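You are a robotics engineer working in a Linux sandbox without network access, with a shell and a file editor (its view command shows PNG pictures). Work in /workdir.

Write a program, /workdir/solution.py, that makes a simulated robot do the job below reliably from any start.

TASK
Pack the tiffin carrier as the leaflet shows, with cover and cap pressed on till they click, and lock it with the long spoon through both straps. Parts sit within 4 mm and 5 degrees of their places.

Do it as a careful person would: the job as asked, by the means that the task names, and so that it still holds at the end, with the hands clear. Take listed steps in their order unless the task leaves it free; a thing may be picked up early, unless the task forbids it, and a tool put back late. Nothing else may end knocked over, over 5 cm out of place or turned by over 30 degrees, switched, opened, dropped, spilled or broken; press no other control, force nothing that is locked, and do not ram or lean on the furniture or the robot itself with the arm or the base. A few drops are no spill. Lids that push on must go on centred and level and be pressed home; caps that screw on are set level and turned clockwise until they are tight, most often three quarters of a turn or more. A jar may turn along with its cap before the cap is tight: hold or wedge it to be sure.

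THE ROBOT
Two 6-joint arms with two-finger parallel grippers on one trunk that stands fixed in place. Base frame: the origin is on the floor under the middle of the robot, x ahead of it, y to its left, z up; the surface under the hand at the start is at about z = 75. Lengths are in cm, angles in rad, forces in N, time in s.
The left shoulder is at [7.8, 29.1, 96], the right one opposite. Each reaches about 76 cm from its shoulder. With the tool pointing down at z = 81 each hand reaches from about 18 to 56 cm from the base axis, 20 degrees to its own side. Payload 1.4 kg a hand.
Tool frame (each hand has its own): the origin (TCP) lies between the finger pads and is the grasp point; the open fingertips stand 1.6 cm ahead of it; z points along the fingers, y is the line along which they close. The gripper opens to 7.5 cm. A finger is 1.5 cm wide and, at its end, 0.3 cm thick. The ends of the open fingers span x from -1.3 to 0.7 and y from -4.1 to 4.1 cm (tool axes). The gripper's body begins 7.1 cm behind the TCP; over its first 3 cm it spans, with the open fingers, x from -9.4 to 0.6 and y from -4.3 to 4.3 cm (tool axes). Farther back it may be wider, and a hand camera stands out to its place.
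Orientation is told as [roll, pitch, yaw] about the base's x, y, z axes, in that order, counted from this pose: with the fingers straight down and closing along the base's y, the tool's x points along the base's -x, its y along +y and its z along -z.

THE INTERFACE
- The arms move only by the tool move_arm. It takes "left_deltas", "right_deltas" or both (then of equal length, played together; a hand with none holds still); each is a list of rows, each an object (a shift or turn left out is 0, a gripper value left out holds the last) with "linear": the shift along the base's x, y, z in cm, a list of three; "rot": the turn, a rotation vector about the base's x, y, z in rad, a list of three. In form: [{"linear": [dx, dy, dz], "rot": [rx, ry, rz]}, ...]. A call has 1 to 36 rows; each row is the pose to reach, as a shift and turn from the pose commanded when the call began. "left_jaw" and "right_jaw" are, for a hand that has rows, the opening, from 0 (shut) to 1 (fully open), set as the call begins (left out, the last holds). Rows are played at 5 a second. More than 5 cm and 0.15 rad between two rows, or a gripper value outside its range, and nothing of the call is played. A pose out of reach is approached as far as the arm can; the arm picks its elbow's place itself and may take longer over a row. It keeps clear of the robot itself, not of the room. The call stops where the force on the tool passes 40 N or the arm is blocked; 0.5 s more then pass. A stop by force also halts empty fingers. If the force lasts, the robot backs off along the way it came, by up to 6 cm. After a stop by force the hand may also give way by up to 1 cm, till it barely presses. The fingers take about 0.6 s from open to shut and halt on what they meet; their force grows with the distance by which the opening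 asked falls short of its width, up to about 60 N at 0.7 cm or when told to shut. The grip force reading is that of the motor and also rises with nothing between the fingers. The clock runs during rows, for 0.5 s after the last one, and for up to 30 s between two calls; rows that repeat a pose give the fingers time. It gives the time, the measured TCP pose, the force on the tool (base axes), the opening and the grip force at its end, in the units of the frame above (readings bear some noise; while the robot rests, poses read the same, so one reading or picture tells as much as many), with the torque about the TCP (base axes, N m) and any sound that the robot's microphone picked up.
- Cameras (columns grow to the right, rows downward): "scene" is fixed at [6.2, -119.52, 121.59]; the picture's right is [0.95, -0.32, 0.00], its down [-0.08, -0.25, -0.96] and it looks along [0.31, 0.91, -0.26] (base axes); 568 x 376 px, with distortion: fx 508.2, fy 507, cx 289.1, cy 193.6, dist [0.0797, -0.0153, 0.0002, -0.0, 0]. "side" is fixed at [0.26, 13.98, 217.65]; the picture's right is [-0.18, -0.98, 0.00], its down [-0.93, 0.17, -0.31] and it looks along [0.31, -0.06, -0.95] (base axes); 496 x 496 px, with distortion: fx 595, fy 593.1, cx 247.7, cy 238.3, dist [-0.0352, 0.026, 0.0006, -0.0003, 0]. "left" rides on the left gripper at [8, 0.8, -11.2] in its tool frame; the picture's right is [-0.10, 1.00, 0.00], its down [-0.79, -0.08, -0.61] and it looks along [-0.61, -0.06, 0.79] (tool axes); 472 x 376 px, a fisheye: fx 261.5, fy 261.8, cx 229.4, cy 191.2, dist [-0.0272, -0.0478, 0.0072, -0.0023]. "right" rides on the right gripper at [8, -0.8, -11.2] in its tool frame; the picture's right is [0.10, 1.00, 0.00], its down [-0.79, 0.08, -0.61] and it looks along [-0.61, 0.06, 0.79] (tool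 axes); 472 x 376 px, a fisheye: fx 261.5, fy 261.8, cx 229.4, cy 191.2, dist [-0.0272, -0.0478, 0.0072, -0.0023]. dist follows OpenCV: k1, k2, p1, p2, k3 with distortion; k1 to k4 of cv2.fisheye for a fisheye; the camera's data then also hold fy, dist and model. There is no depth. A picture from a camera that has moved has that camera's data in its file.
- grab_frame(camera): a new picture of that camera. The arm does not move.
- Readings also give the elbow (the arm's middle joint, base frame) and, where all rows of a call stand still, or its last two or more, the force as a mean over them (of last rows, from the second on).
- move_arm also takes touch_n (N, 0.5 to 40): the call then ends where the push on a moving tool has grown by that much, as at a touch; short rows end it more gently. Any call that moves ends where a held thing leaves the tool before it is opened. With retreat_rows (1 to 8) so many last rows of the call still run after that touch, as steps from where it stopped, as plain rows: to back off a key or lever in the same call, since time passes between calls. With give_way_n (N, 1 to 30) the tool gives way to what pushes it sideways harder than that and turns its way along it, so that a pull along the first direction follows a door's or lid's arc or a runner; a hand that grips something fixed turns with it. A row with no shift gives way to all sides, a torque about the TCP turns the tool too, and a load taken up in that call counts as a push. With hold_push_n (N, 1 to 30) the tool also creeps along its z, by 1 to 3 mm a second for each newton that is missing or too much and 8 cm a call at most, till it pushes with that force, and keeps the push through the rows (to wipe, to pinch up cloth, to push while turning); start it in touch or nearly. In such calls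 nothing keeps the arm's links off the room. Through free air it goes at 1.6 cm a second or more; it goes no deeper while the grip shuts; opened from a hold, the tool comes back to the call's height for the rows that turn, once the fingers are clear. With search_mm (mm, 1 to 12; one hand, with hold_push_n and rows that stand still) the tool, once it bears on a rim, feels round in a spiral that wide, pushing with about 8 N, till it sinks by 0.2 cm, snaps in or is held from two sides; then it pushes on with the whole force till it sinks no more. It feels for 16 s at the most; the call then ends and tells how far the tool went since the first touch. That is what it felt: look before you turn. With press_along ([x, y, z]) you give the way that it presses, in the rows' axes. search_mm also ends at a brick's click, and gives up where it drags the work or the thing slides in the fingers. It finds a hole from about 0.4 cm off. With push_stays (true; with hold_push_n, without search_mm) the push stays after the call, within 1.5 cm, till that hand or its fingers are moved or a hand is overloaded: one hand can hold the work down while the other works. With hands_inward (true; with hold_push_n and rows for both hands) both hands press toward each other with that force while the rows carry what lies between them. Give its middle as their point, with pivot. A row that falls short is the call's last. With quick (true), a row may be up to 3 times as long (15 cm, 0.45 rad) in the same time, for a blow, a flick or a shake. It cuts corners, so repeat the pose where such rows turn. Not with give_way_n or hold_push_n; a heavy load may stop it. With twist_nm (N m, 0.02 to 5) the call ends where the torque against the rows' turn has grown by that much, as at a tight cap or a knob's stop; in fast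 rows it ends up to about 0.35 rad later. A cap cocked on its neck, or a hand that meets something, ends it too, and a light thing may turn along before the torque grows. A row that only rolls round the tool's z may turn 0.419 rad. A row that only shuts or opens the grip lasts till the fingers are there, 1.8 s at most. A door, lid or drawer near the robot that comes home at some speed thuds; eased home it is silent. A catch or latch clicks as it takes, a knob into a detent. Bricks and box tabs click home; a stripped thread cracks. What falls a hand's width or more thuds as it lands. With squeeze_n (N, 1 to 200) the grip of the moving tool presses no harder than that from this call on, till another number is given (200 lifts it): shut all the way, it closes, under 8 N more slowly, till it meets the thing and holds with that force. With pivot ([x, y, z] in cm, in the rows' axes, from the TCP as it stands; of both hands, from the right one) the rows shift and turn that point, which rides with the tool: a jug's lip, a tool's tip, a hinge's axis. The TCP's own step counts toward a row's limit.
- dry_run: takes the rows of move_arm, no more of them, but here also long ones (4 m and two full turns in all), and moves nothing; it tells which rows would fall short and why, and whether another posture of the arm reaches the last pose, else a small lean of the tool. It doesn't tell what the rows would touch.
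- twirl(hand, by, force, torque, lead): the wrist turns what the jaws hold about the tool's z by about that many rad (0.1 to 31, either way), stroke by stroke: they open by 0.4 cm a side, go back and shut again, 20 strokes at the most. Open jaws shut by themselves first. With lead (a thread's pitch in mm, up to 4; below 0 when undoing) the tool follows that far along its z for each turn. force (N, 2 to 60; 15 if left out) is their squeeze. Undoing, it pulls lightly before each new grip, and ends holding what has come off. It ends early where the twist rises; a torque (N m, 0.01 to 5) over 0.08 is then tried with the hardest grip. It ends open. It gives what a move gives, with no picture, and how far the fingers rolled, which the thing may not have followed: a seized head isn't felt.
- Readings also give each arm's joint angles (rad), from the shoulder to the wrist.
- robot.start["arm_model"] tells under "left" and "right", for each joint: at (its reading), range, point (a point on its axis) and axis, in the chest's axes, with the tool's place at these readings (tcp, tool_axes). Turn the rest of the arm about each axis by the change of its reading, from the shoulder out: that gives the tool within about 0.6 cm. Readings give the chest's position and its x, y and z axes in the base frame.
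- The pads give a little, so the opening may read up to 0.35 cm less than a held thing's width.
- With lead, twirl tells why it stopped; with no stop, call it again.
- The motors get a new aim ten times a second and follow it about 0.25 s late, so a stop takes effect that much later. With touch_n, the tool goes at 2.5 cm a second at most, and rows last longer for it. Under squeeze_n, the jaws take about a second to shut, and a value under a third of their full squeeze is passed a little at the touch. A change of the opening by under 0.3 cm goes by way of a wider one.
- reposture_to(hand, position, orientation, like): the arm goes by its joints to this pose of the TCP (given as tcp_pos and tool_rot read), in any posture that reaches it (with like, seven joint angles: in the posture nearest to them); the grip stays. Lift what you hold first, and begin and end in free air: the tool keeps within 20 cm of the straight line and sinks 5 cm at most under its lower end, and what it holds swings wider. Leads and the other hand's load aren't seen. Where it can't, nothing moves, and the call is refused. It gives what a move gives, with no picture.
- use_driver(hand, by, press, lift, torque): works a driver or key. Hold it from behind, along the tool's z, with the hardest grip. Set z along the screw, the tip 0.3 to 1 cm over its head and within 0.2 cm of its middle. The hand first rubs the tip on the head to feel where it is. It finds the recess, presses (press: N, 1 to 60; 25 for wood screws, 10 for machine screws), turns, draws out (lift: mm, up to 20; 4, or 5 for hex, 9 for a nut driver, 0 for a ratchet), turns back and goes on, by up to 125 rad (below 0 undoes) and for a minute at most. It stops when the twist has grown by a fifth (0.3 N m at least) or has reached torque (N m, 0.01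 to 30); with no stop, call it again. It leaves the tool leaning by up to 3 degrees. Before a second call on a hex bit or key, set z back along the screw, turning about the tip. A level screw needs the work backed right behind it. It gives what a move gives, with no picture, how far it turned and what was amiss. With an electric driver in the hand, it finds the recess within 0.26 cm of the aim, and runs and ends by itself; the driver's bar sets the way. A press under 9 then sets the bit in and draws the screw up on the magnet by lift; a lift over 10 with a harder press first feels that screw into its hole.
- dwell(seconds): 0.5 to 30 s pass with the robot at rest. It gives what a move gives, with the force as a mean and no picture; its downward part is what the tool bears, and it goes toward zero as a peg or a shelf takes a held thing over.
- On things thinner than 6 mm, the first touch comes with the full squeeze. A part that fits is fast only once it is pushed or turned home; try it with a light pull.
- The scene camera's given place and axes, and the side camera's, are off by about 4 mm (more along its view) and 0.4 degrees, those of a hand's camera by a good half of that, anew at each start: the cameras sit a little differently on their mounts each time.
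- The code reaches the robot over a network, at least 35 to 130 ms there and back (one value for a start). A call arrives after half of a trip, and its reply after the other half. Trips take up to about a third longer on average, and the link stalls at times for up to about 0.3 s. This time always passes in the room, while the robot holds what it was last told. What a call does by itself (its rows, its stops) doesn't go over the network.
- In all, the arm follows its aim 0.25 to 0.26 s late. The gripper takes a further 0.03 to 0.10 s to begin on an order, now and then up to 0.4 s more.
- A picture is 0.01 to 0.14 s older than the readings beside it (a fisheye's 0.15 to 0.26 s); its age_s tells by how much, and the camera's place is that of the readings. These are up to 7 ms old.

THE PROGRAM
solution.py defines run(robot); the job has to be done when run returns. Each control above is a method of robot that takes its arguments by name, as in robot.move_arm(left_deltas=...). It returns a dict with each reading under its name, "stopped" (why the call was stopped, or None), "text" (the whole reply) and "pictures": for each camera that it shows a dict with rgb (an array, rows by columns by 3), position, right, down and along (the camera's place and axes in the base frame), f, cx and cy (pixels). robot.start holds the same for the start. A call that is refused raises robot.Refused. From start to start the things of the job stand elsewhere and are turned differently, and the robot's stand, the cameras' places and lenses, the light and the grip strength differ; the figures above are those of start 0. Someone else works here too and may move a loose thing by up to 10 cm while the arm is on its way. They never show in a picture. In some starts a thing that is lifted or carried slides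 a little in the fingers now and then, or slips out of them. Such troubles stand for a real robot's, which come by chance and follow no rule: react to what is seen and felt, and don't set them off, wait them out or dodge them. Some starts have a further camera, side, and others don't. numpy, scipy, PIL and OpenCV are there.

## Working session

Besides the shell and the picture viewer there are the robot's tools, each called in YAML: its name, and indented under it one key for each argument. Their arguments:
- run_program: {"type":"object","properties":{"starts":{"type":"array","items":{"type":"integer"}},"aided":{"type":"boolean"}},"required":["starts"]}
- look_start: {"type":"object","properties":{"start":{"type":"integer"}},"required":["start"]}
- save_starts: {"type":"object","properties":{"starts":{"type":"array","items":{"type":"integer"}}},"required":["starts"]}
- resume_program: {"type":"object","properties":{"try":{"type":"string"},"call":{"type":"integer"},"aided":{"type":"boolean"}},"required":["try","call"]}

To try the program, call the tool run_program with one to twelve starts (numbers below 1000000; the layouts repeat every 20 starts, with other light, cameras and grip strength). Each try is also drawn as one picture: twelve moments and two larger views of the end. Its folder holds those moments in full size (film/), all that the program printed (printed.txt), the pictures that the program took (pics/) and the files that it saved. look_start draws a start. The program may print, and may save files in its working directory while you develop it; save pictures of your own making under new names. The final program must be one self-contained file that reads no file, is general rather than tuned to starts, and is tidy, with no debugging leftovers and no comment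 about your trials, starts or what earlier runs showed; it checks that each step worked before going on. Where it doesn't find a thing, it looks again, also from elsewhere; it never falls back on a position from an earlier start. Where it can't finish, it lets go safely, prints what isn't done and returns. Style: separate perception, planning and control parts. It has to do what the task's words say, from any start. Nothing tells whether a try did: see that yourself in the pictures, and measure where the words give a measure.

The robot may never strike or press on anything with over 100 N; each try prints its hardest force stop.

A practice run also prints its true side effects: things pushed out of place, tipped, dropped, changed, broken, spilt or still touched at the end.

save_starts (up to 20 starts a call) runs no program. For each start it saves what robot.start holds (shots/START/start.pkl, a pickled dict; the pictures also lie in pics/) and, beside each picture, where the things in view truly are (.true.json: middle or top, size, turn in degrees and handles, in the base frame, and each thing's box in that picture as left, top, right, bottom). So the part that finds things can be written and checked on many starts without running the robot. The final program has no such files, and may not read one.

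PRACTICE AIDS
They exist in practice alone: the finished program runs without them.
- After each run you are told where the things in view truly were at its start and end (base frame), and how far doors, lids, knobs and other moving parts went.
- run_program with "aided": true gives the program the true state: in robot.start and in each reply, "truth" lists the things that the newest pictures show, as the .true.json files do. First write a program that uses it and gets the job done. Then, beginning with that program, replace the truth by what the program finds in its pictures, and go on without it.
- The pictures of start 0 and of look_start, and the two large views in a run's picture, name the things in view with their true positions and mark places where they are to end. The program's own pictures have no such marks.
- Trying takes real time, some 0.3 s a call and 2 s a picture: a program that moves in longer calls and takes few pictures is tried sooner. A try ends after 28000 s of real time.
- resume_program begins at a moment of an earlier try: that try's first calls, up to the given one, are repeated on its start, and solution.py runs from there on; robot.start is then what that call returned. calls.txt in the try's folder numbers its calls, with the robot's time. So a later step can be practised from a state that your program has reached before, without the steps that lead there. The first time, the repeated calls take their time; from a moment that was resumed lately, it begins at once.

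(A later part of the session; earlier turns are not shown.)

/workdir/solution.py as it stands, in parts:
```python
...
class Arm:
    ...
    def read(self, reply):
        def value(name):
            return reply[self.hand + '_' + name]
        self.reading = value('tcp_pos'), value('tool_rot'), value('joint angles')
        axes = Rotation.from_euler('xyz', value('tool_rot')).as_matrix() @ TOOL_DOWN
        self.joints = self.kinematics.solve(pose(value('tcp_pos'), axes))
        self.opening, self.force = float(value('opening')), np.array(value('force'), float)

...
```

```bash
cd /workdir; ls; ls tmp | head -80; wc -l src/*.py; cat tmp/devsol.sh; cat tmp/build.sh
```

```text
pics
runs
shots
solution.py
src
start0
tmp
005_start0.jpg
006_start3.jpg
008_start20.jpg
D24.pkl
D27.pkl
D31.pkl
Ms.pkl
__pycache__
_all.py
a.jpg
b.jpg
base.py
build.sh
c.png
c1.py
c2.py
c3.py
cal.pkl
cal0.jpg
cal0.pkl
cal5.jpg
cal5.pkl
cal9.jpg
cal9.pkl
cam.py
capviews.pkl
capvotes.pkl
casts.pkl
ctx.sh
d1.py
d2.py
d3.py
dev.py
devsol.sh
dr.py
dr2.py
dr3.py
drops.py
e.py
e1.py
e2.py
e3.py
e4.py
e5.py
ed.py
f1.py
flip.py
fr.py
frame.jpg
g1.py
gates.py
gates2.py
gt.sh
harness.py
k1.py
kin.py
l1.py
l2.py
lay.py
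m_left0.jpg
m_left1.jpg
m_right0.jpg
m_right1.jpg
m_scene0.jpg
m_scene1.jpg
m_side0.jpg
m_side1.jpg
p1.py
p2.py
p3.py
p4.py
p5.py
p6.py
pfit.py
pv.py
q1.py
q2.py
q3.py
q4.py
q5.py
   120 src/a_geometry.py
   182 src/b_shapes.py
   216 src/c_models.py
   203 src/d_fit.py
    98 src/e_kinematics.py
   285 src/f_world.py
   317 src/g_find.py
   160 src/h_grips.py
   535 src/i_plan.py
   141 src/k_arm.py
   166 src/l_rig.py
   135 src/m_watch.py
   141 src/n_fitting.py
   165 src/o_handling.py
   118 src/p_job.py
  2982 total
#!/bin/bash
# devsol.sh  [RUN CALL]
if [ -z "$1" ]; then
cat > /workdir/solution.py <<F
import sys; sys.path.insert(0,'/workdir/tmp')
from harness import *
def run(robot):
    job,_=begin(robot); job.run()
F
else
cat > /workdir/solution.py <<F
import sys; sys.path.insert(0,'/workdir/tmp')
from harness import *
def run(robot):
    job,_=begin(robot,('$1',$2)); go_on(job)
F
fi
#!/bin/bash
cat /workdir/src/*.py > /workdir/solution.py; python3 -m pyflakes /workdir/solution.py 2>/dev/null; wc /workdir/solution.py
```

```bash
cd /workdir; diff -r tmp/src_051 src | grep -v __pycache__ | head -400
```

```text
diff -r tmp/src_051/g_find.py src/g_find.py
145a146,160
> def turn_to_ears(world, view, name, yaws, margin):
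>     """Tries some evenly spaced turns of a thing about its own axis, and takes the best if its ears or straps agree better by a margin."""
>     def merit(fit):
>         return fit.share() + fit.share(EARS)
> 
>     plain = world.fit(view, name)
>     if plain is None:
>         return
>     hidden, spread = world.hider(view.hand, name), spread_of(0.1, 0.1, 0.015, 0.46 * (yaws[1] - yaws[0]))
>     fits = [fit_shape(view.picture, SHAPES[name], plain.relative @ upright((0, 0, 0), yaw), spread, hidden) for yaw in yaws]
>     best = max(filter(None, fits), key=merit, default=plain)
>     if merit(best) > merit(plain) + margin:
>         world.revise(name, upright((0, 0, 0), yaw_of(inverse(world.pose(name)) @ world.camera(view.hand) @ best.relative)))
> 
> 
275c290
<             self._turn_to_ears(trial, name, view)
---
>             turn_to_ears(trial, view, name, np.arange(12) * np.pi / 12, -np.inf)
303,313d317
< 
<     @staticmethod
<     def _turn_to_ears(trial, name, view):
<         fit = trial.fit(view, name)
<         if fit is None:
<             return
<         hidden, spread = trial.hider(view.hand, name), spread_of(0.1, 0.1, 0.015, 0.12)
<         fits = [fit_shape(view.picture, SHAPES[name], fit.relative @ upright((0, 0, 0), yaw), spread, hidden)
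<                 for yaw in np.arange(12) * np.pi / 12]
<         best = max(filter(None, fits), key=lambda f: f.share() + f.share(EARS), default=fit)
<         trial.revise(name, upright((0, 0, 0), yaw_of(inverse(trial.pose(name)) @ trial.camera(view.hand) @ best.relative)))
diff -r tmp/src_051/i_plan.py src/i_plan.py
113c113,118
<         self.rests, self.returns, self.barred, self.failed = None, 0, [], []
---
>         self.rests, self.returns, self.barred = None, 0, []
>         self.failed, self.setbacks, self.relayed = [], 0, []
> 
>     def note_failure(self, transfer):
>         self.failed.append(transfer)
>         self.setbacks += 1
124,126c129,130
<         """Whether a thing is in a grip that has failed more than once, or with which the fingers would meet the carrier."""
<         holder, grip = self.world.parent[name], self.grips(name)[0]
<         if holder not in HANDS:
---
>         """Whether a thing has met more than one setback since it was taken up, or is held so that the fingers would meet the carrier."""
>         if self.world.parent[name] not in HANDS:
127a132
>         grip = self.grips(name)[0]
130c135
<         return low or by_stem or self.distrust(name, grip)[HANDS.index(holder), 0] > 1
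---
>         return low or by_stem or self.setbacks > 1
358c363,364
<         if relay and (direct is None or relay.cost + 2 < direct.cost):
---
>         if relay and (direct is None or relay.cost + 2 + 4 * self.relayed.count(name) < direct.cost):
>             self.relayed.append(name)
381c387
<         poses[:, 2, 3] += BOARD * (inside[:, 0] > 0) + 2.0 * (name == 'spoon')
---
>         poses[:, 2, 3] += BOARD * (inside[:, 0] > 0) + 3.2 * (name == 'spoon')
489,491c495,496
<     def viewpoints(self, hand, point, distance, count, taken=(), across=0 * X, shunned=None):
<         """Tool poses from which the camera sees a point clear of the fingers: from different sides, apart from where some views
<         were taken, if possible across a direction, and well away from some points."""
---
>     def vantages(self, hand, point, distance, leans, pans):
>         """Tool poses from which the camera sees a point clear of the fingers, with their costs; the first lean is the best."""
495c500
<         for yaw, lean, farther in itertools.product(np.linspace(-1.5, 1.5, 11), (0.1, 0.3, 0.5, 0.7), (0, 5, 10, 16)):
---
>         for yaw, lean, farther, pan in itertools.product(np.linspace(-1.5, 1.5, 11), leans, (0, 5, 10, 16), pans):
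497,505c502,512
<             tools.append(pose(point - R @ (world.mounts[hand][:3, 3] + (distance + farther) * unit(np.array([-0.27, 0, 1]))), R))
<             level = np.linalg.norm(across) * 3 * (0.7 - lean)
<             costs.append(0.2 * abs(yaw) + 0.2 * farther + lean + level + 4 * (turn(Z * (outward + yaw))[:, 0] @ across) ** 2)
<         tools, chosen, opening = np.array(tools), [], world.postures[hand].opening
<         room = self.clearance(hand, tools, opening, self.obstacles(), self.arm_points(other_hand(hand)))
<         costs = costs + self.strain(hand, tools) + tightness(room, 1.5, 4)
<         if shunned is not None:
<             costs += tightness(self.hand_gap(hand, tools, opening, shunned, 10.0), 4.5, 10)
<         costs += 0.2 * np.maximum(24 - np.linalg.norm(tools[:, :2, 3] - foot[:2], axis=1), 0)
---
>             tools.append(pose(point - R @ (world.mounts[hand][:3, 3] + (distance + farther) * unit(np.array([-0.27, pan, 1]))), R))
>             costs.append(0.2 * abs(yaw) + 0.2 * farther + abs(lean - leans[0]) + 1.5 * abs(pan))
>         tools = np.array(tools)
>         room = self.clearance(hand, tools, world.postures[hand].opening, self.obstacles(), self.arm_points(other_hand(hand)))
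>         cramped = np.maximum(24 - np.linalg.norm(tools[:, :2, 3] - foot[:2], axis=1), 0)
>         return tools, costs + self.strain(hand, tools) + tightness(room, 1.5, 4) + 0.2 * cramped
> 
>     def viewpoints(self, hand, point, distance, count, taken=()):
>         """Tool poses for looking at a point from different sides, apart from where some views were taken."""
>         tools, costs = self.vantages(hand, point, distance, (0.1, 0.3, 0.5, 0.7), (0,))
>         eyes = tools @ self.world.mounts[hand]
507,511c514,531
<             costs += 0.3 * np.maximum(12 - np.linalg.norm((tools @ world.mounts[hand] - view.picture.given)[:, :3, 3], axis=1), 0)
<         while len(chosen) < count and np.isfinite(costs.min()):
<             chosen.append(tools[np.argmin(costs)])
<             costs[np.abs(tools[:, :3, 1] @ chosen[-1][:3, 1]) > 0.8] = np.inf
<         return chosen
---
>             costs += 0.3 * np.maximum(12 - np.linalg.norm((eyes - view.picture.given)[:, :3, 3], axis=1), 0)
>         return varied(tools, costs, count)
> 
>     def lookouts(self, hand, seat, shunned):
>         """Tool poses for watching the spoon go to its seat: well to the side of its line, to judge its height, and away from some points."""
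>         tools, costs = self.vantages(hand, seat[:3, 3], 21, (0.7, 0.5, 0.9), (0, 0.4, -0.4))
>         aside, opening = unit((inverse(seat) @ tools @ self.world.mounts[hand])[:, :3, 3])[:, 1], self.world.postures[hand].opening
>         costs += tightness(self.hand_gap(hand, tools, opening, shunned, 10.0), 4.5, 10) + self.trespass(vertices(hand_solids(opening), tools))
>         return varied(tools, costs + 12 * (1 - np.abs(aside)) ** 2, 2)
> 
> 
> def varied(tools, costs, count):
>     """The cheapest few of some tool poses that differ in heading."""
>     chosen = []
>     while len(chosen) < count and np.isfinite(costs.min()):
>         chosen.append(tools[np.argmin(costs)])
>         costs = np.where(np.abs(tools[:, :3, 1] @ chosen[-1][:3, 1]) > 0.8, np.inf, costs)
>     return chosen
diff -r tmp/src_051/m_watch.py src/m_watch.py
64c64
<             if best[0] > (0.88 if tiers else 0.94) or self.world.parent[name] not in (None, *HANDS):
---
>             if best[0] > (0.88 if tiers else 0.94) or self.world.parent[name] not in (None, view.hand):
66a67,68
>         if name in TINS and agreement(best[3][-1]) > GOOD and self.world.parent[name] in HANDS:
>             turn_to_ears(self.world, view, name, np.linspace(-0.2, 0.2, 9), 0.05)
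diff -r tmp/src_051/n_fitting.py src/n_fitting.py
8,9c8,9
<     STRIDE, SHORT, DEEP, TRIES = 3.5, 0.5, 0.9, 6
<     FORCES = (7, 13, 20, 27)
---
>     STRIDE, SHORT, DEEP, NUDGES = 3.5, 0.5, 0.9, 6
>     RISES, FORCES = (0, 0, 0.2, 0.36, -0.2, -0.36), (7, 13, 20, 27)
59c59,60
<         """Lines up before a narrow place and goes in; backs off and lines up again if the part is held up."""
---
>         """Lines up before a narrow place and goes in; backs off and lines up again if the part is held up.
>         The spoon's height is the hardest to judge, so it is tried higher and lower too."""
66c67,69
<         for _ in range(self.TRIES):
---
>         seat = self.seat
>         for rise in self.RISES:
>             self.seat = seat @ pose(Z * rise * (self.name == 'spoon'))
78,79c81
<             miss = self.misses(points).mean(0)
<             self.allowance = np.clip(self.allowance - (0.7 * miss + 0.04 * np.sign(miss)) * (1 - np.abs(self.way)), -0.2, 0.2)
---
>             self.allowance = np.clip(self.allowance - 0.5 * self.misses(points).mean(0) * (1 - np.abs(self.way)), -0.17, 0.17)
111c113
<             for _ in range(self.TRIES):
---
>             for _ in range(self.NUDGES):
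133c135
<             for tool in planner.viewpoints(other, seat[:3, 3], 21, 2, (), seat[:3, 0], swept):
---
>             for tool in planner.lookouts(other, seat, swept):
diff -r tmp/src_051/o_handling.py src/o_handling.py
120a121
>         world.lower(name, 0.5)
diff -r tmp/src_051/p_job.py src/p_job.py
46c46
<                     self.planner.failed.append(self.transfer)
---
>                     self.planner.note_failure(self.transfer)
54a55
>             self.planner.setbacks = 0
78a80,81
>             if name in self.world.held() and not self.planner.barred:
>                 self.hands.leave_here(name)
```

```bash
cd /workdir; bash tmp/devsol.sh 053_start115 455; cat solution.py; cat tmp/harness.py
```

```text
import sys; sys.path.insert(0,'/workdir/tmp')
from harness import *
def run(robot):
    job,_=begin(robot,('053_start115',455)); go_on(job)
from dev import *
import dev, traceback
BUDGET=700
class Budget(BaseException): pass
class Spy:
    def __init__(s,robot,base=0):
        s.r=robot; s.n=s.base=base; s.start=robot.start; s.Refused=robot.Refused; s.truth={}; s.log=open('calls.log','a'); s.pics=0; s.things=None
    def __getattr__(s,k):
        f=getattr(s.r,k)
        def g(**kw):
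            s.n+=1
            if s.n>s.base+BUDGET: raise Budget()
            r=f(**kw)
            if k=='dry_run':
                if 'short' in r['text']: print(s.n,'dry',list(kw),re.sub(r'(, \d+)+','',r['text'])[:130],file=s.log,flush=True)
                return r
            if r.get('truth'):
                tr=r['truth']; s.things=tr['things'] if isinstance(tr,dict) else tr; s.truth=true_poses(s.things)
            if k=='grab_frame': s.pics+=1
            else:
                h='left' if 'left_deltas' in kw or kw.get('hand')=='left' else 'right'
                snd=[l for l in r['text'].split('\n') if l.strip() and not re.match(r'(time_s|(left|right)_[a-z_ ]*|chest [a-z]*|truth|\w+ joints allow.*of):',l)]+([r['stopped']] if r.get('stopped') else [])
                print(s.n,k[:4],h[0],len(kw.get(h+'_deltas',[])),{a:b for a,b in kw.items() if 'deltas' not in a and b is not None} or '',r[h+'_tcp_pos'],r[h+'_force'],r[h+'_opening'],np.array(r[h+'_joint angles'])[[0,1,3,4,5,6]] if snd else '',snd or '',file=s.log,flush=True)
            s.last=r
            return r
        return g
    def __reduce__(s): return (dict,())
SPY=None; JOB=None
def log(*a): print(*a,file=SPY.log if SPY else sys.stdout,flush=True)
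_fit=World.fit; _obs=Watch.observe
def observe(self,view,names):
    fits={}; tried={}
    def rec(w,v,n):
        f=_fit(w,v,n)
        if f is not None and (n not in fits or agreement(f)>agreement(fits[n])+.08): fits[n]=f; tried[n]=tried.get(n,-1)+1
        return f
    World.fit=rec
    try: q=_obs(self,view,names)
    finally: World.fit=_fit
    W=self.world; s=''
    for n,f in fits.items(): s+=' %s%s %.2f/%d/%.0f'%(n,'*'*tried[n],f.share(),f.count,f.surprise)
    log(SPY.n,'look',view.hand[0],s)
    os.makedirs('dbg',exist_ok=True)
    pickle.dump((view.hand,view.picture.data,{n:(f.relative,f.scan.edges.points,f.hits) for n,f in fits.items()},{n:W.pose(n) for n in list(W.local)+list(HANDS)},W.camera(view.hand),getattr(SPY,'things',None),view.postures),open('dbg/%03d.pkl'%SPY.n,'wb'))
    return q
Watch.observe=observe
_pi=Picture.__init__
def pinit(self,camera,data): _pi(self,camera,data); self.data=data
Picture.__init__=pinit
def after(cls,meth,fn):
    old=getattr(cls,meth)
    def new(self,*a,**k):
        r=old(self,*a,**k); fn(self,r,*a); return r
    setattr(cls,meth,new)
def before(cls,meth,fn):
    old=getattr(cls,meth)
    def new(self,*a,**k):
        fn(self,*a); return old(self,*a,**k)
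    setattr(cls,meth,new)
def state(F,r=None):
    rel,sp=F.world.between(F.base,F.name); k=[1,1,1,100,100,100]
    log('      ',F.name,twist_between(F.seat,rel)*k,'sd',np.sqrt(np.diag(sp))*k,('tip',F.misses(SPOON_TIP*X)) if F.name=='spoon' else '')
after(Fitting,'look',state)
before(Handling,'pick',lambda J,t:log('== pick',t.name,t.hand,'%.1f'%t.cost,'final' if t.final else ('odd',t.spare,width_of(t.name,t.grip),(J.world.pose(t.name)@t.grip)[:3,2]) if t.goal is None else t.goal[:3,3]))
after(Handling,'pick',lambda J,r,t:(log('   held',twist_between(inverse(t.grip),J.world.local[t.name])),checkpoint(JOB,t=t)))
after(Handling,'seat',lambda J,r,t:log('== seated',t.name,J.world.local[t.name][:3,3],'%.3f'%tilt_of(J.world.local[t.name]),SPY.truth.get(t.name,[np.eye(4)])[0][:3,3]-SPY.truth.get('frame',[np.eye(4)])[0][:3,3]))
after(Handling,'seat',lambda J,r,t:checkpoint(JOB))
before(Handling,'set_down',lambda J,t:log('== down',t.name,t.goal[:3,3],'tilt %.2f cost %.1f'%(tilt_of(t.goal),t.cost)))
after(Handling,'set_down',lambda J,r,t:checkpoint(JOB))
after(Watch,'discover',lambda J,r:checkpoint(JOB))
before(Handling,'recover',lambda J:checkpoint(JOB))
after(Finder,'find',lambda F,r,n,*a:log('== find',n,r,(F.world.pose(n)[:3,3],F.world.pose(n)[:3,2]) if r else '') if len(F.world.local)==11 or not r else None)
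after(Watch,'locate',lambda F,r,n:log('== locate',n,r,F.world.pose(n)[:3,3],F.world.pose(n)[:3,2]))
after(Finder,'search',lambda F,r,n,*a:log('   search',n,'%.2f'%r[0],r[1] and (r[1].pose(n)[:3,3],r[1].pose(n)[:3,2])) if len(F.world.local)==11 else None)
after(Handling,'sink',lambda J,r,h,t,*a:log('   sunk',twist_between(t,J.world.pose(h))))
_ti=Trouble.__init__
def tinit(self,*a): _ti(self,*a); log('!! TROUBLE',*a)
Trouble.__init__=tinit
def checkpoint(job,**extra):
    os.makedirs('ck',exist_ok=True); pickle.dump((job,extra),open('ck/%03d.pkl'%SPY.n,'wb')); log('[ck %d]'%SPY.n)
def begin(robot,resume=None):
    global SPY,JOB
    if resume is None:
        SPY=Spy(robot); JOB=Job(SPY); return JOB,{}
    run,n=resume; SPY=Spy(robot,n)
    job,extra=pickle.load(open('/workdir/runs/%s/ck/%03d.pkl'%(run,n),'rb')); job.rig.robot=SPY
    for a in job.rig.arms.values(): a.robot=SPY
    if not hasattr(job,'hands'):
        job.hands=Handling(job.watch); job.transfer=None; job.planner.__init__(job.world); job.todo=[n for n in ORDER if job.world.parent[n] in (None,)+HANDS]; job.hands.clicked={n for n in PRESSED if n not in job.todo}
    fx=job.planner.__dict__.pop('fixtures',None)
    if fx is not None:
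        a,b=fx[:10].mean(0),fx[10:].mean(0); u=unit(b-a); job.planner.rests=upright(a+5.7*u+0.5*Z,np.arctan2(u[1],u[0])); job.planner.returns=0; log('rests',job.planner.rests[:3,3])
    JOB=job; job.planner.__dict__.setdefault('failed',[]); job.planner.__dict__.setdefault('setbacks',0); job.planner.__dict__.setdefault('relayed',[]); job.watch.__dict__.setdefault('surveys',0)
    return job,extra
def go_on(job):
    job.watch.discover=lambda:None
    if any(a.astray for a in job.rig.arms.values()) or job.watch.lost: job.transfer=None; job.hands.recover()
    if len(job.todo)<len(ORDER) or job.world.parent['dal']: job.place_frame=lambda:True
    job.run()
_gs=lambda self:{k:v for k,v in self.__dict__.items() if k not in ('discover','place_frame')}
Job.__getstate__=_gs; Watch.__getstate__=_gs
def spy(): return SPY
_lg=Job.let_go
def let_go(self): traceback.print_exc(file=SPY.log); _lg(self)
Job.let_go=let_go
_run=Job.run
def run_(self):
    try: _run(self)
    except Budget: print('BUDGET spent',self.todo)
Job.run=run_
```

resume_program:
  try: "053_start115"
  call: 455
  aided: true

```text
start 115: the program ran to its end; ended at 961 s after 76 calls; force stops 0; side effects: none; picture: runs/054_start115/film.png
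truly, at the start (base frame, cm): carrier frame middle [53.5, -9.7, 82.6], turned -42.0 degrees; dal tin middle [36.1, 7.1, 77.8], turned 31.0 degrees; rice tin middle [34.5, -12.9, 77.0], turned 134.0 degrees; bread tin middle [35.6, 24.3, 77.8], turned 45.0 degrees; pickle pot middle [52.9, 31.6, 77.1], turned -61.0 degrees; carrier lid middle [38.2, -49.9, 77.8], turned 173.0 degrees; locking spoon middle [54.6, -35.4, 76.9], turned -89.0 degrees; dal cover middle [50.9, 7.8, 76.5], turned -89.0 degrees; pot cap middle [48.6, 19.0, 76.3], turned -62.0 degrees; second tiffin board middle [48.6, -37.5, 76.0], turned -89.0 degrees; first tiffin board middle [44.3, 16.1, 75.4], turned -89.0 degrees; tumbler middle [63.0, 4.5, 79.6], turned -90.0 degrees
truly, at the end (base frame, cm): carrier frame middle [45.0, -5.7, 82.6], turned -67.0 degrees; dal tin middle [44.8, -5.7, 77.4], turned 113.0 degrees; rice tin middle [44.9, -5.7, 81.4], turned 113.0 degrees; bread tin middle [44.9, -5.7, 85.4], turned -68.0 degrees; pickle pot middle [44.8, -5.7, 85.1], turned -131.0 degrees; carrier lid middle [45.0, -5.9, 89.4], turned -67.0 degrees; locking spoon middle [45.5, -6.9, 88.3], turned -67.0 degrees; dal cover middle [44.8, -5.7, 78.4], turned -81.0 degrees; pot cap middle [44.8, -5.7, 86.2], turned -129.0 degrees; toothpick holder middle [37.8, -61.1, 76.4], turned -46.0 degrees; holder cap middle [35.4, -63.4, 76.4], turned -49.0 degrees; second tiffin board middle [48.6, -37.5, 76.0], turned -89.0 degrees; curry plate middle [39.6, -76.7, 76.4], turned -50.0 degrees
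The carrier is packed and locked.
```

```bash
cd /workdir; cut -c1-210 runs/054_start115/calls.log | tail -70; bash tmp/devsol.sh 053_start118 361
```

```text
470 move r 6  [53.54, -25.83, 89.38] [1.8, 0.1, -0.3] 2.91  
471 look l  spoon 0.88/69/1 lid 0.92/143/0 frame 0.84/141/2 board2 0.96/63/2 dal 0.69/63/4 rice 0.94/105/1 bread 0.75/110/0
472 look r  spoon 0.96/53/1 board2 0.97/65/1
       spoon [13.84 -0.05 -0.02  0.2   0.57 -0.28] sd [0.06 0.05 0.05 1.1  0.39 0.37] ('tip', array([13.84, -0.02,  0.03]))
473 move r 10  [52.9, -24.73, 89.29] [2.7, 0.9, 0.1] 2.91  
474 look l  spoon 0.89/71/1 lid 0.91/144/0 frame 0.83/131/2 board2 0.96/63/1 dal 0.70/60/4 rice 0.93/105/1 bread 0.74/111/0
475 look r  spoon 0.96/52/2 board2 0.97/70/3
       spoon [12.61 -0.16 -0.19  0.06 -0.29 -0.55] sd [0.07 0.07 0.06 1.23 0.53 0.52] ('tip', array([12.61, -0.11, -0.22]))
476 move r 12  [51.72, -21.5, 89.34] [1.1, 0.6, 0.0] 2.91  
477 look l  spoon 0.91/64/2 lid 0.92/135/0 frame 0.84/125/1 board2 0.96/63/1 dal 0.68/59/5 rice 0.94/105/1 bread 0.74/110/0
478 look r  spoon 0.93/53/3 board2 0.98/79/2
       spoon [ 9.3  -0.1   0.04 -0.22  1.43  0.29] sd [0.07 0.06 0.06 1.26 0.53 0.52] ('tip', array([ 9.3 , -0.12,  0.16]))
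479 move r 13  [50.36, -18.32, 89.31] [1.4, 1.2, -0.8] 2.91  
480 look l  spoon 0.88/67/0 lid 0.93/135/0 frame 0.83/130/1 board2 0.96/61/1 dal 0.68/59/4 rice 0.94/103/0 bread 0.73/110/0
481 look r  spoon 0.94/46/3 frame 0.83/29/3 board2 0.98/79/2
       spoon [ 6.06 -0.12 -0.04  0.71  0.81  0.23] sd [0.06 0.05 0.05 1.26 0.52 0.52] ('tip', array([ 6.06, -0.14,  0.03]))
482 move r 13  [49.14, -14.94, 89.33] [-1.8, -0.4, 0.1] 2.91  
483 look l  spoon 0.89/55/0 lid 0.94/137/0 frame 0.84/125/1 board2 0.96/58/1 dal 0.71/59/4 rice 0.95/103/0 bread 0.74/110/1
484 look r  spoon 0.95/43/1 lid 0.95/38/1 frame 0.91/34/1 board2 0.97/75/1
       spoon [ 2.51  0.13  0.06  0.36  0.23 -0.56] sd [0.05 0.04 0.05 1.22 0.53 0.5 ] ('tip', array([2.51, 0.18, 0.08]))
485 move r 6  [49.11, -14.92, 89.27] [-2.1, -1.0, -1.2] 2.91  
486 move r 6  [49.03, -15.02, 89.33] [-0.2, 0.2, -0.5] 2.91  
487 move r 6  [49.0, -14.95, 89.31] [-0.4, -0.4, 0.2] 2.91  
488 look l  spoon 0.89/52/1 lid 0.93/136/0 frame 0.81/130/1 board2 0.96/59/1 dal 0.72/60/4 rice 0.95/103/0 bread 0.73/110/1
489 look r  spoon 0.93/43/1 lid 0.95/39/2 frame 0.88/39/1 board2 0.97/74/1
       spoon [ 2.5  -0.06  0.01 -0.32  0.32  0.37] sd [0.05 0.03 0.04 1.02 0.42 0.39] ('tip', array([ 2.5 , -0.1 ,  0.04]))
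490 move r 6  [48.92, -14.92, 89.12] [-1.1, 0.0, -0.7] 2.91  
491 move r 6  [48.99, -15.1, 89.15] [-0.7, -0.4, -0.4] 2.91  
492 move r 6  [49.05, -15.18, 89.3] [0.5, 0.7, -0.4] 2.91  
493 move r 6  [49.16, -15.15, 89.25] [-1.1, -0.7, -0.4] 2.91  
494 move r 6  [49.0, -14.88, 89.24] [-0.9, -0.1, -0.4] 2.91  
495 look l  spoon 0.88/53/0 lid 0.93/134/0 frame 0.80/130/1 board2 0.96/59/1 dal 0.69/58/3 rice 0.95/103/0 bread 0.72/110/0
496 look r  spoon 0.94/43/0 lid 0.95/39/1 frame 0.91/39/1 board2 0.97/74/1
       spoon [ 2.43 -0.08 -0.02 -0.29  0.69  0.74] sd [0.04 0.03 0.04 0.9  0.36 0.33] ('tip', array([ 2.43, -0.15,  0.04]))
497 move r 6  [48.99, -14.95, 89.16] [-0.6, 0.6, 0.2] 2.91  
498 move r 6  [49.02, -15.08, 89.13] [-0.4, -0.8, -0.3] 2.91  
499 move r 6  [48.98, -14.98, 89.13] [-0.6, -1.2, -0.4] 2.91  
500 look l  spoon 0.87/52/1 lid 0.94/138/0 frame 0.82/130/1 board2 0.96/59/1 dal 0.65/60/2 rice 0.95/103/0 bread 0.72/110/0
501 look r  spoon 0.92/43/0 lid 0.95/39/0 frame 0.88/39/1 board2 0.97/76/0
       spoon [ 2.5  -0.08 -0.1  -0.2   1.19  0.1 ] sd [0.04 0.03 0.03 0.81 0.32 0.3 ] ('tip', array([ 2.5 , -0.09,  0.  ]))
502 move r 11  [48.51, -13.71, 89.43] [-0.2, -0.2, -0.6] 2.91  
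503 look l  spoon 0.87/58/1 lid 0.94/135/0 frame 0.82/97/4 board2 0.96/59/1 dal 0.71/57/2 rice 0.94/103/0 bread 0.73/109/0
504 look r  spoon 0.94/34/1 lid 0.97/62/1 frame 0.88/33/0 board2 0.97/74/0
       spoon [ 1.24 -0.01  0.06  0.37 -0.15 -0.45] sd [0.05 0.03 0.04 1.09 0.5  0.49] ('tip', array([1.24, 0.03, 0.05]))
505 move r 6  [48.35, -13.26, 89.39] [-0.5, 0.4, -0.3] 2.91  
506 look l  spoon 0.85/66/1 lid 0.94/134/0 frame 0.83/94/2 board2 0.96/60/0 dal 0.67/57/2 rice 0.94/103/0 bread 0.73/108/0
507 look r  spoon 0.94/32/1 lid 0.96/73/2 frame 0.84/36/0 board2 0.97/73/0
       spoon [ 0.79  0.    0.09  1.03  0.32 -0.07] sd [0.05 0.03 0.04 1.2  0.51 0.51] ('tip', array([0.79, 0.01, 0.12]))
508 move r 10  [48.03, -12.52, 89.25] [-0.8, -1.2, -1.3] 2.91  
509 look l  spoon 0.85/66/1 lid 0.94/121/0 frame 0.79/106/1 board2 0.96/59/1 dal 0.70/57/3 rice 0.94/105/1 bread 0.73/109/0
510 look r  spoon 0.90/34/1 lid 0.96/82/0 frame 0.83/33/0 board2 0.97/74/0
       spoon [-0.   -0.01 -0.06 -0.   -0.11  0.37] sd [0.05 0.03 0.04 1.3  0.52 0.49] ('tip', array([-0.  , -0.04, -0.07]))
511 move r 4 {'squeeze_n': 200, 'right_jaw': 0.5213333333333333} [48.08, -12.51, 89.33] [-1.5, -0.5, -0.5] 3.89  
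512 look l  spoon 0.86/73/1 lid 0.95/121/0 frame 0.81/110/0 board2 0.96/58/1 dal 0.72/56/3 rice 0.95/103/0 bread 0.73/109/0
513 look r  spoon 0.95/46/1 lid 0.96/81/0 frame 0.91/31/0 board2 0.97/76/0
514 move r 19  [48.16, -12.41, 95.35] [-2.5, -1.2, -1.1] 3.89  
515 look l  spoon 0.87/81/0 lid 0.94/121/0 frame 0.80/108/1 board2 0.96/61/1 dal 0.69/56/3 rice 0.95/103/0 bread 0.72/108/0
516 look r  spoon 0.93/45/2 lid 0.96/56/2 frame 0.86/39/0 board2 0.98/89/1
== seated spoon [-1.23 -0.02 13.55] 0.006 [ 0.5  -1.2   1.95]
[ck 516]
518 move l 18  [38.42, 29.99, 102.32] [1.8, 0.3, 0.2] 5.07  
519 move l 18  [23.62, 46.25, 103.26] [-0.3, -0.7, -0.6] 5.07  
521 move r 26  [42.5, -5.49, 99.98] [-0.9, 0.1, 0.4] 3.89  
522 look r  lid 0.94/130/2 frame 0.88/125/1 spoon 0.92/84/2 board1 0.97/93/1 board2 0.92/24/1 dal 0.48/111/2 rice 0.79/114/3 bread 0.77/92/2
524 move r 31  [23.68, -46.74, 103.07] [-0.7, 0.3, -0.2] 3.89  
526 move l 20  [32.01, 22.04, 100.25] [0.0, 0.0, -0.1] 5.07  
527 move l 20  [41.88, -3.69, 99.35] [-1.6, 2.1, -1.2] 5.07  
528 look l  lid 0.80/122/2 frame 0.84/105/1 spoon 0.91/71/1 board1 0.90/23/1 board2 0.97/75/4 dal 0.64/42/1 rice 0.76/74/0 bread 0.78/80/1
530 move l 20  [31.79, 21.9, 100.23] [0.4, -1.2, 0.4] 5.07  
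531 move l 20  [23.41, 46.27, 103.01] [-0.5, -0.1, -1.0] 5.07  
```

resume_program:
  try: "053_start118"
  call: 361
  aided: true

```text
start 118: the program ran to its end; ended at 842 s after 69 calls; force stops 0; side effects: none; picture: runs/055_start118/film.png
truly, at the start (base frame, cm): carrier frame middle [49.9, -12.4, 82.6], turned -92.0 degrees; dal tin middle [33.6, 12.6, 77.8], turned 30.0 degrees; rice tin middle [37.6, -27.1, 77.8], turned -95.0 degrees; bread tin middle [33.0, 30.4, 77.8], turned 74.0 degrees; pickle pot middle [42.5, -2.7, 76.3], turned -168.0 degrees; carrier lid middle [36.2, -46.8, 77.8], turned -95.0 degrees; locking spoon middle [48.7, -37.9, 76.9], turned -95.0 degrees; dal cover middle [32.6, -12.5, 75.7], turned 148.0 degrees; pot cap middle [47.6, 26.6, 76.3], turned 58.0 degrees; first tiffin board middle [40.5, 17.6, 75.4], turned -91.0 degrees; second tiffin board middle [42.5, -39.4, 76.0], turned -95.0 degrees; tumbler middle [58.0, 4.5, 79.6], turned -90.0 degrees; teaspoon middle [54.5, 18.0, 75.7], turned -84.0 degrees; toothpick holder middle [32.8, -61.1, 76.4], turned -46.0 degrees; leaflet middle [71.6, -34.6, 88.3], turned -93.0 degrees
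truly, at the end (base frame, cm): carrier frame middle [42.9, -4.3, 82.6], turned -67.0 degrees; dal tin middle [42.8, -4.3, 77.4], turned -67.0 degrees; rice tin middle [42.8, -4.3, 81.4], turned -67.0 degrees; bread tin middle [42.9, -4.3, 85.4], turned -67.0 degrees; pickle pot middle [42.9, -4.4, 85.1], turned 170.0 degrees; carrier lid middle [42.9, -4.3, 89.4], turned -67.0 degrees; locking spoon middle [43.4, -5.7, 88.3], turned -67.0 degrees; dal cover middle [42.8, -4.3, 78.4], turned 97.0 degrees; pot cap middle [42.9, -4.4, 86.2], turned 51.0 degrees; toothpick holder middle [32.8, -61.1, 76.4], turned -46.0 degrees; holder cap middle [30.4, -63.4, 76.4], turned -49.0 degrees; second tiffin board middle [42.5, -39.4, 76.0], turned -95.0 degrees; curry plate middle [34.6, -76.7, 76.4], turned -50.0 degrees; first tiffin board middle [40.5, 17.6, 75.4], turned -91.0 degrees
The carrier is packed and locked.
```

```bash
cd /workdir; grep -c TROUBLE runs/055_start118/calls.log; grep -E "stopped|blocked" runs/055_start118/calls.log runs/054_start115/calls.log | cut -c1-200 | head; sh tmp/build.sh; cp solution.py tmp/solution_056.py; rm -rf tmp/src_056; cp -r src tmp/src_056; python3 -c "import ast;ast.parse(open('solution.py').read())"
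```

```text
0
  2982  18367 156976 /workdir/solution.py
```

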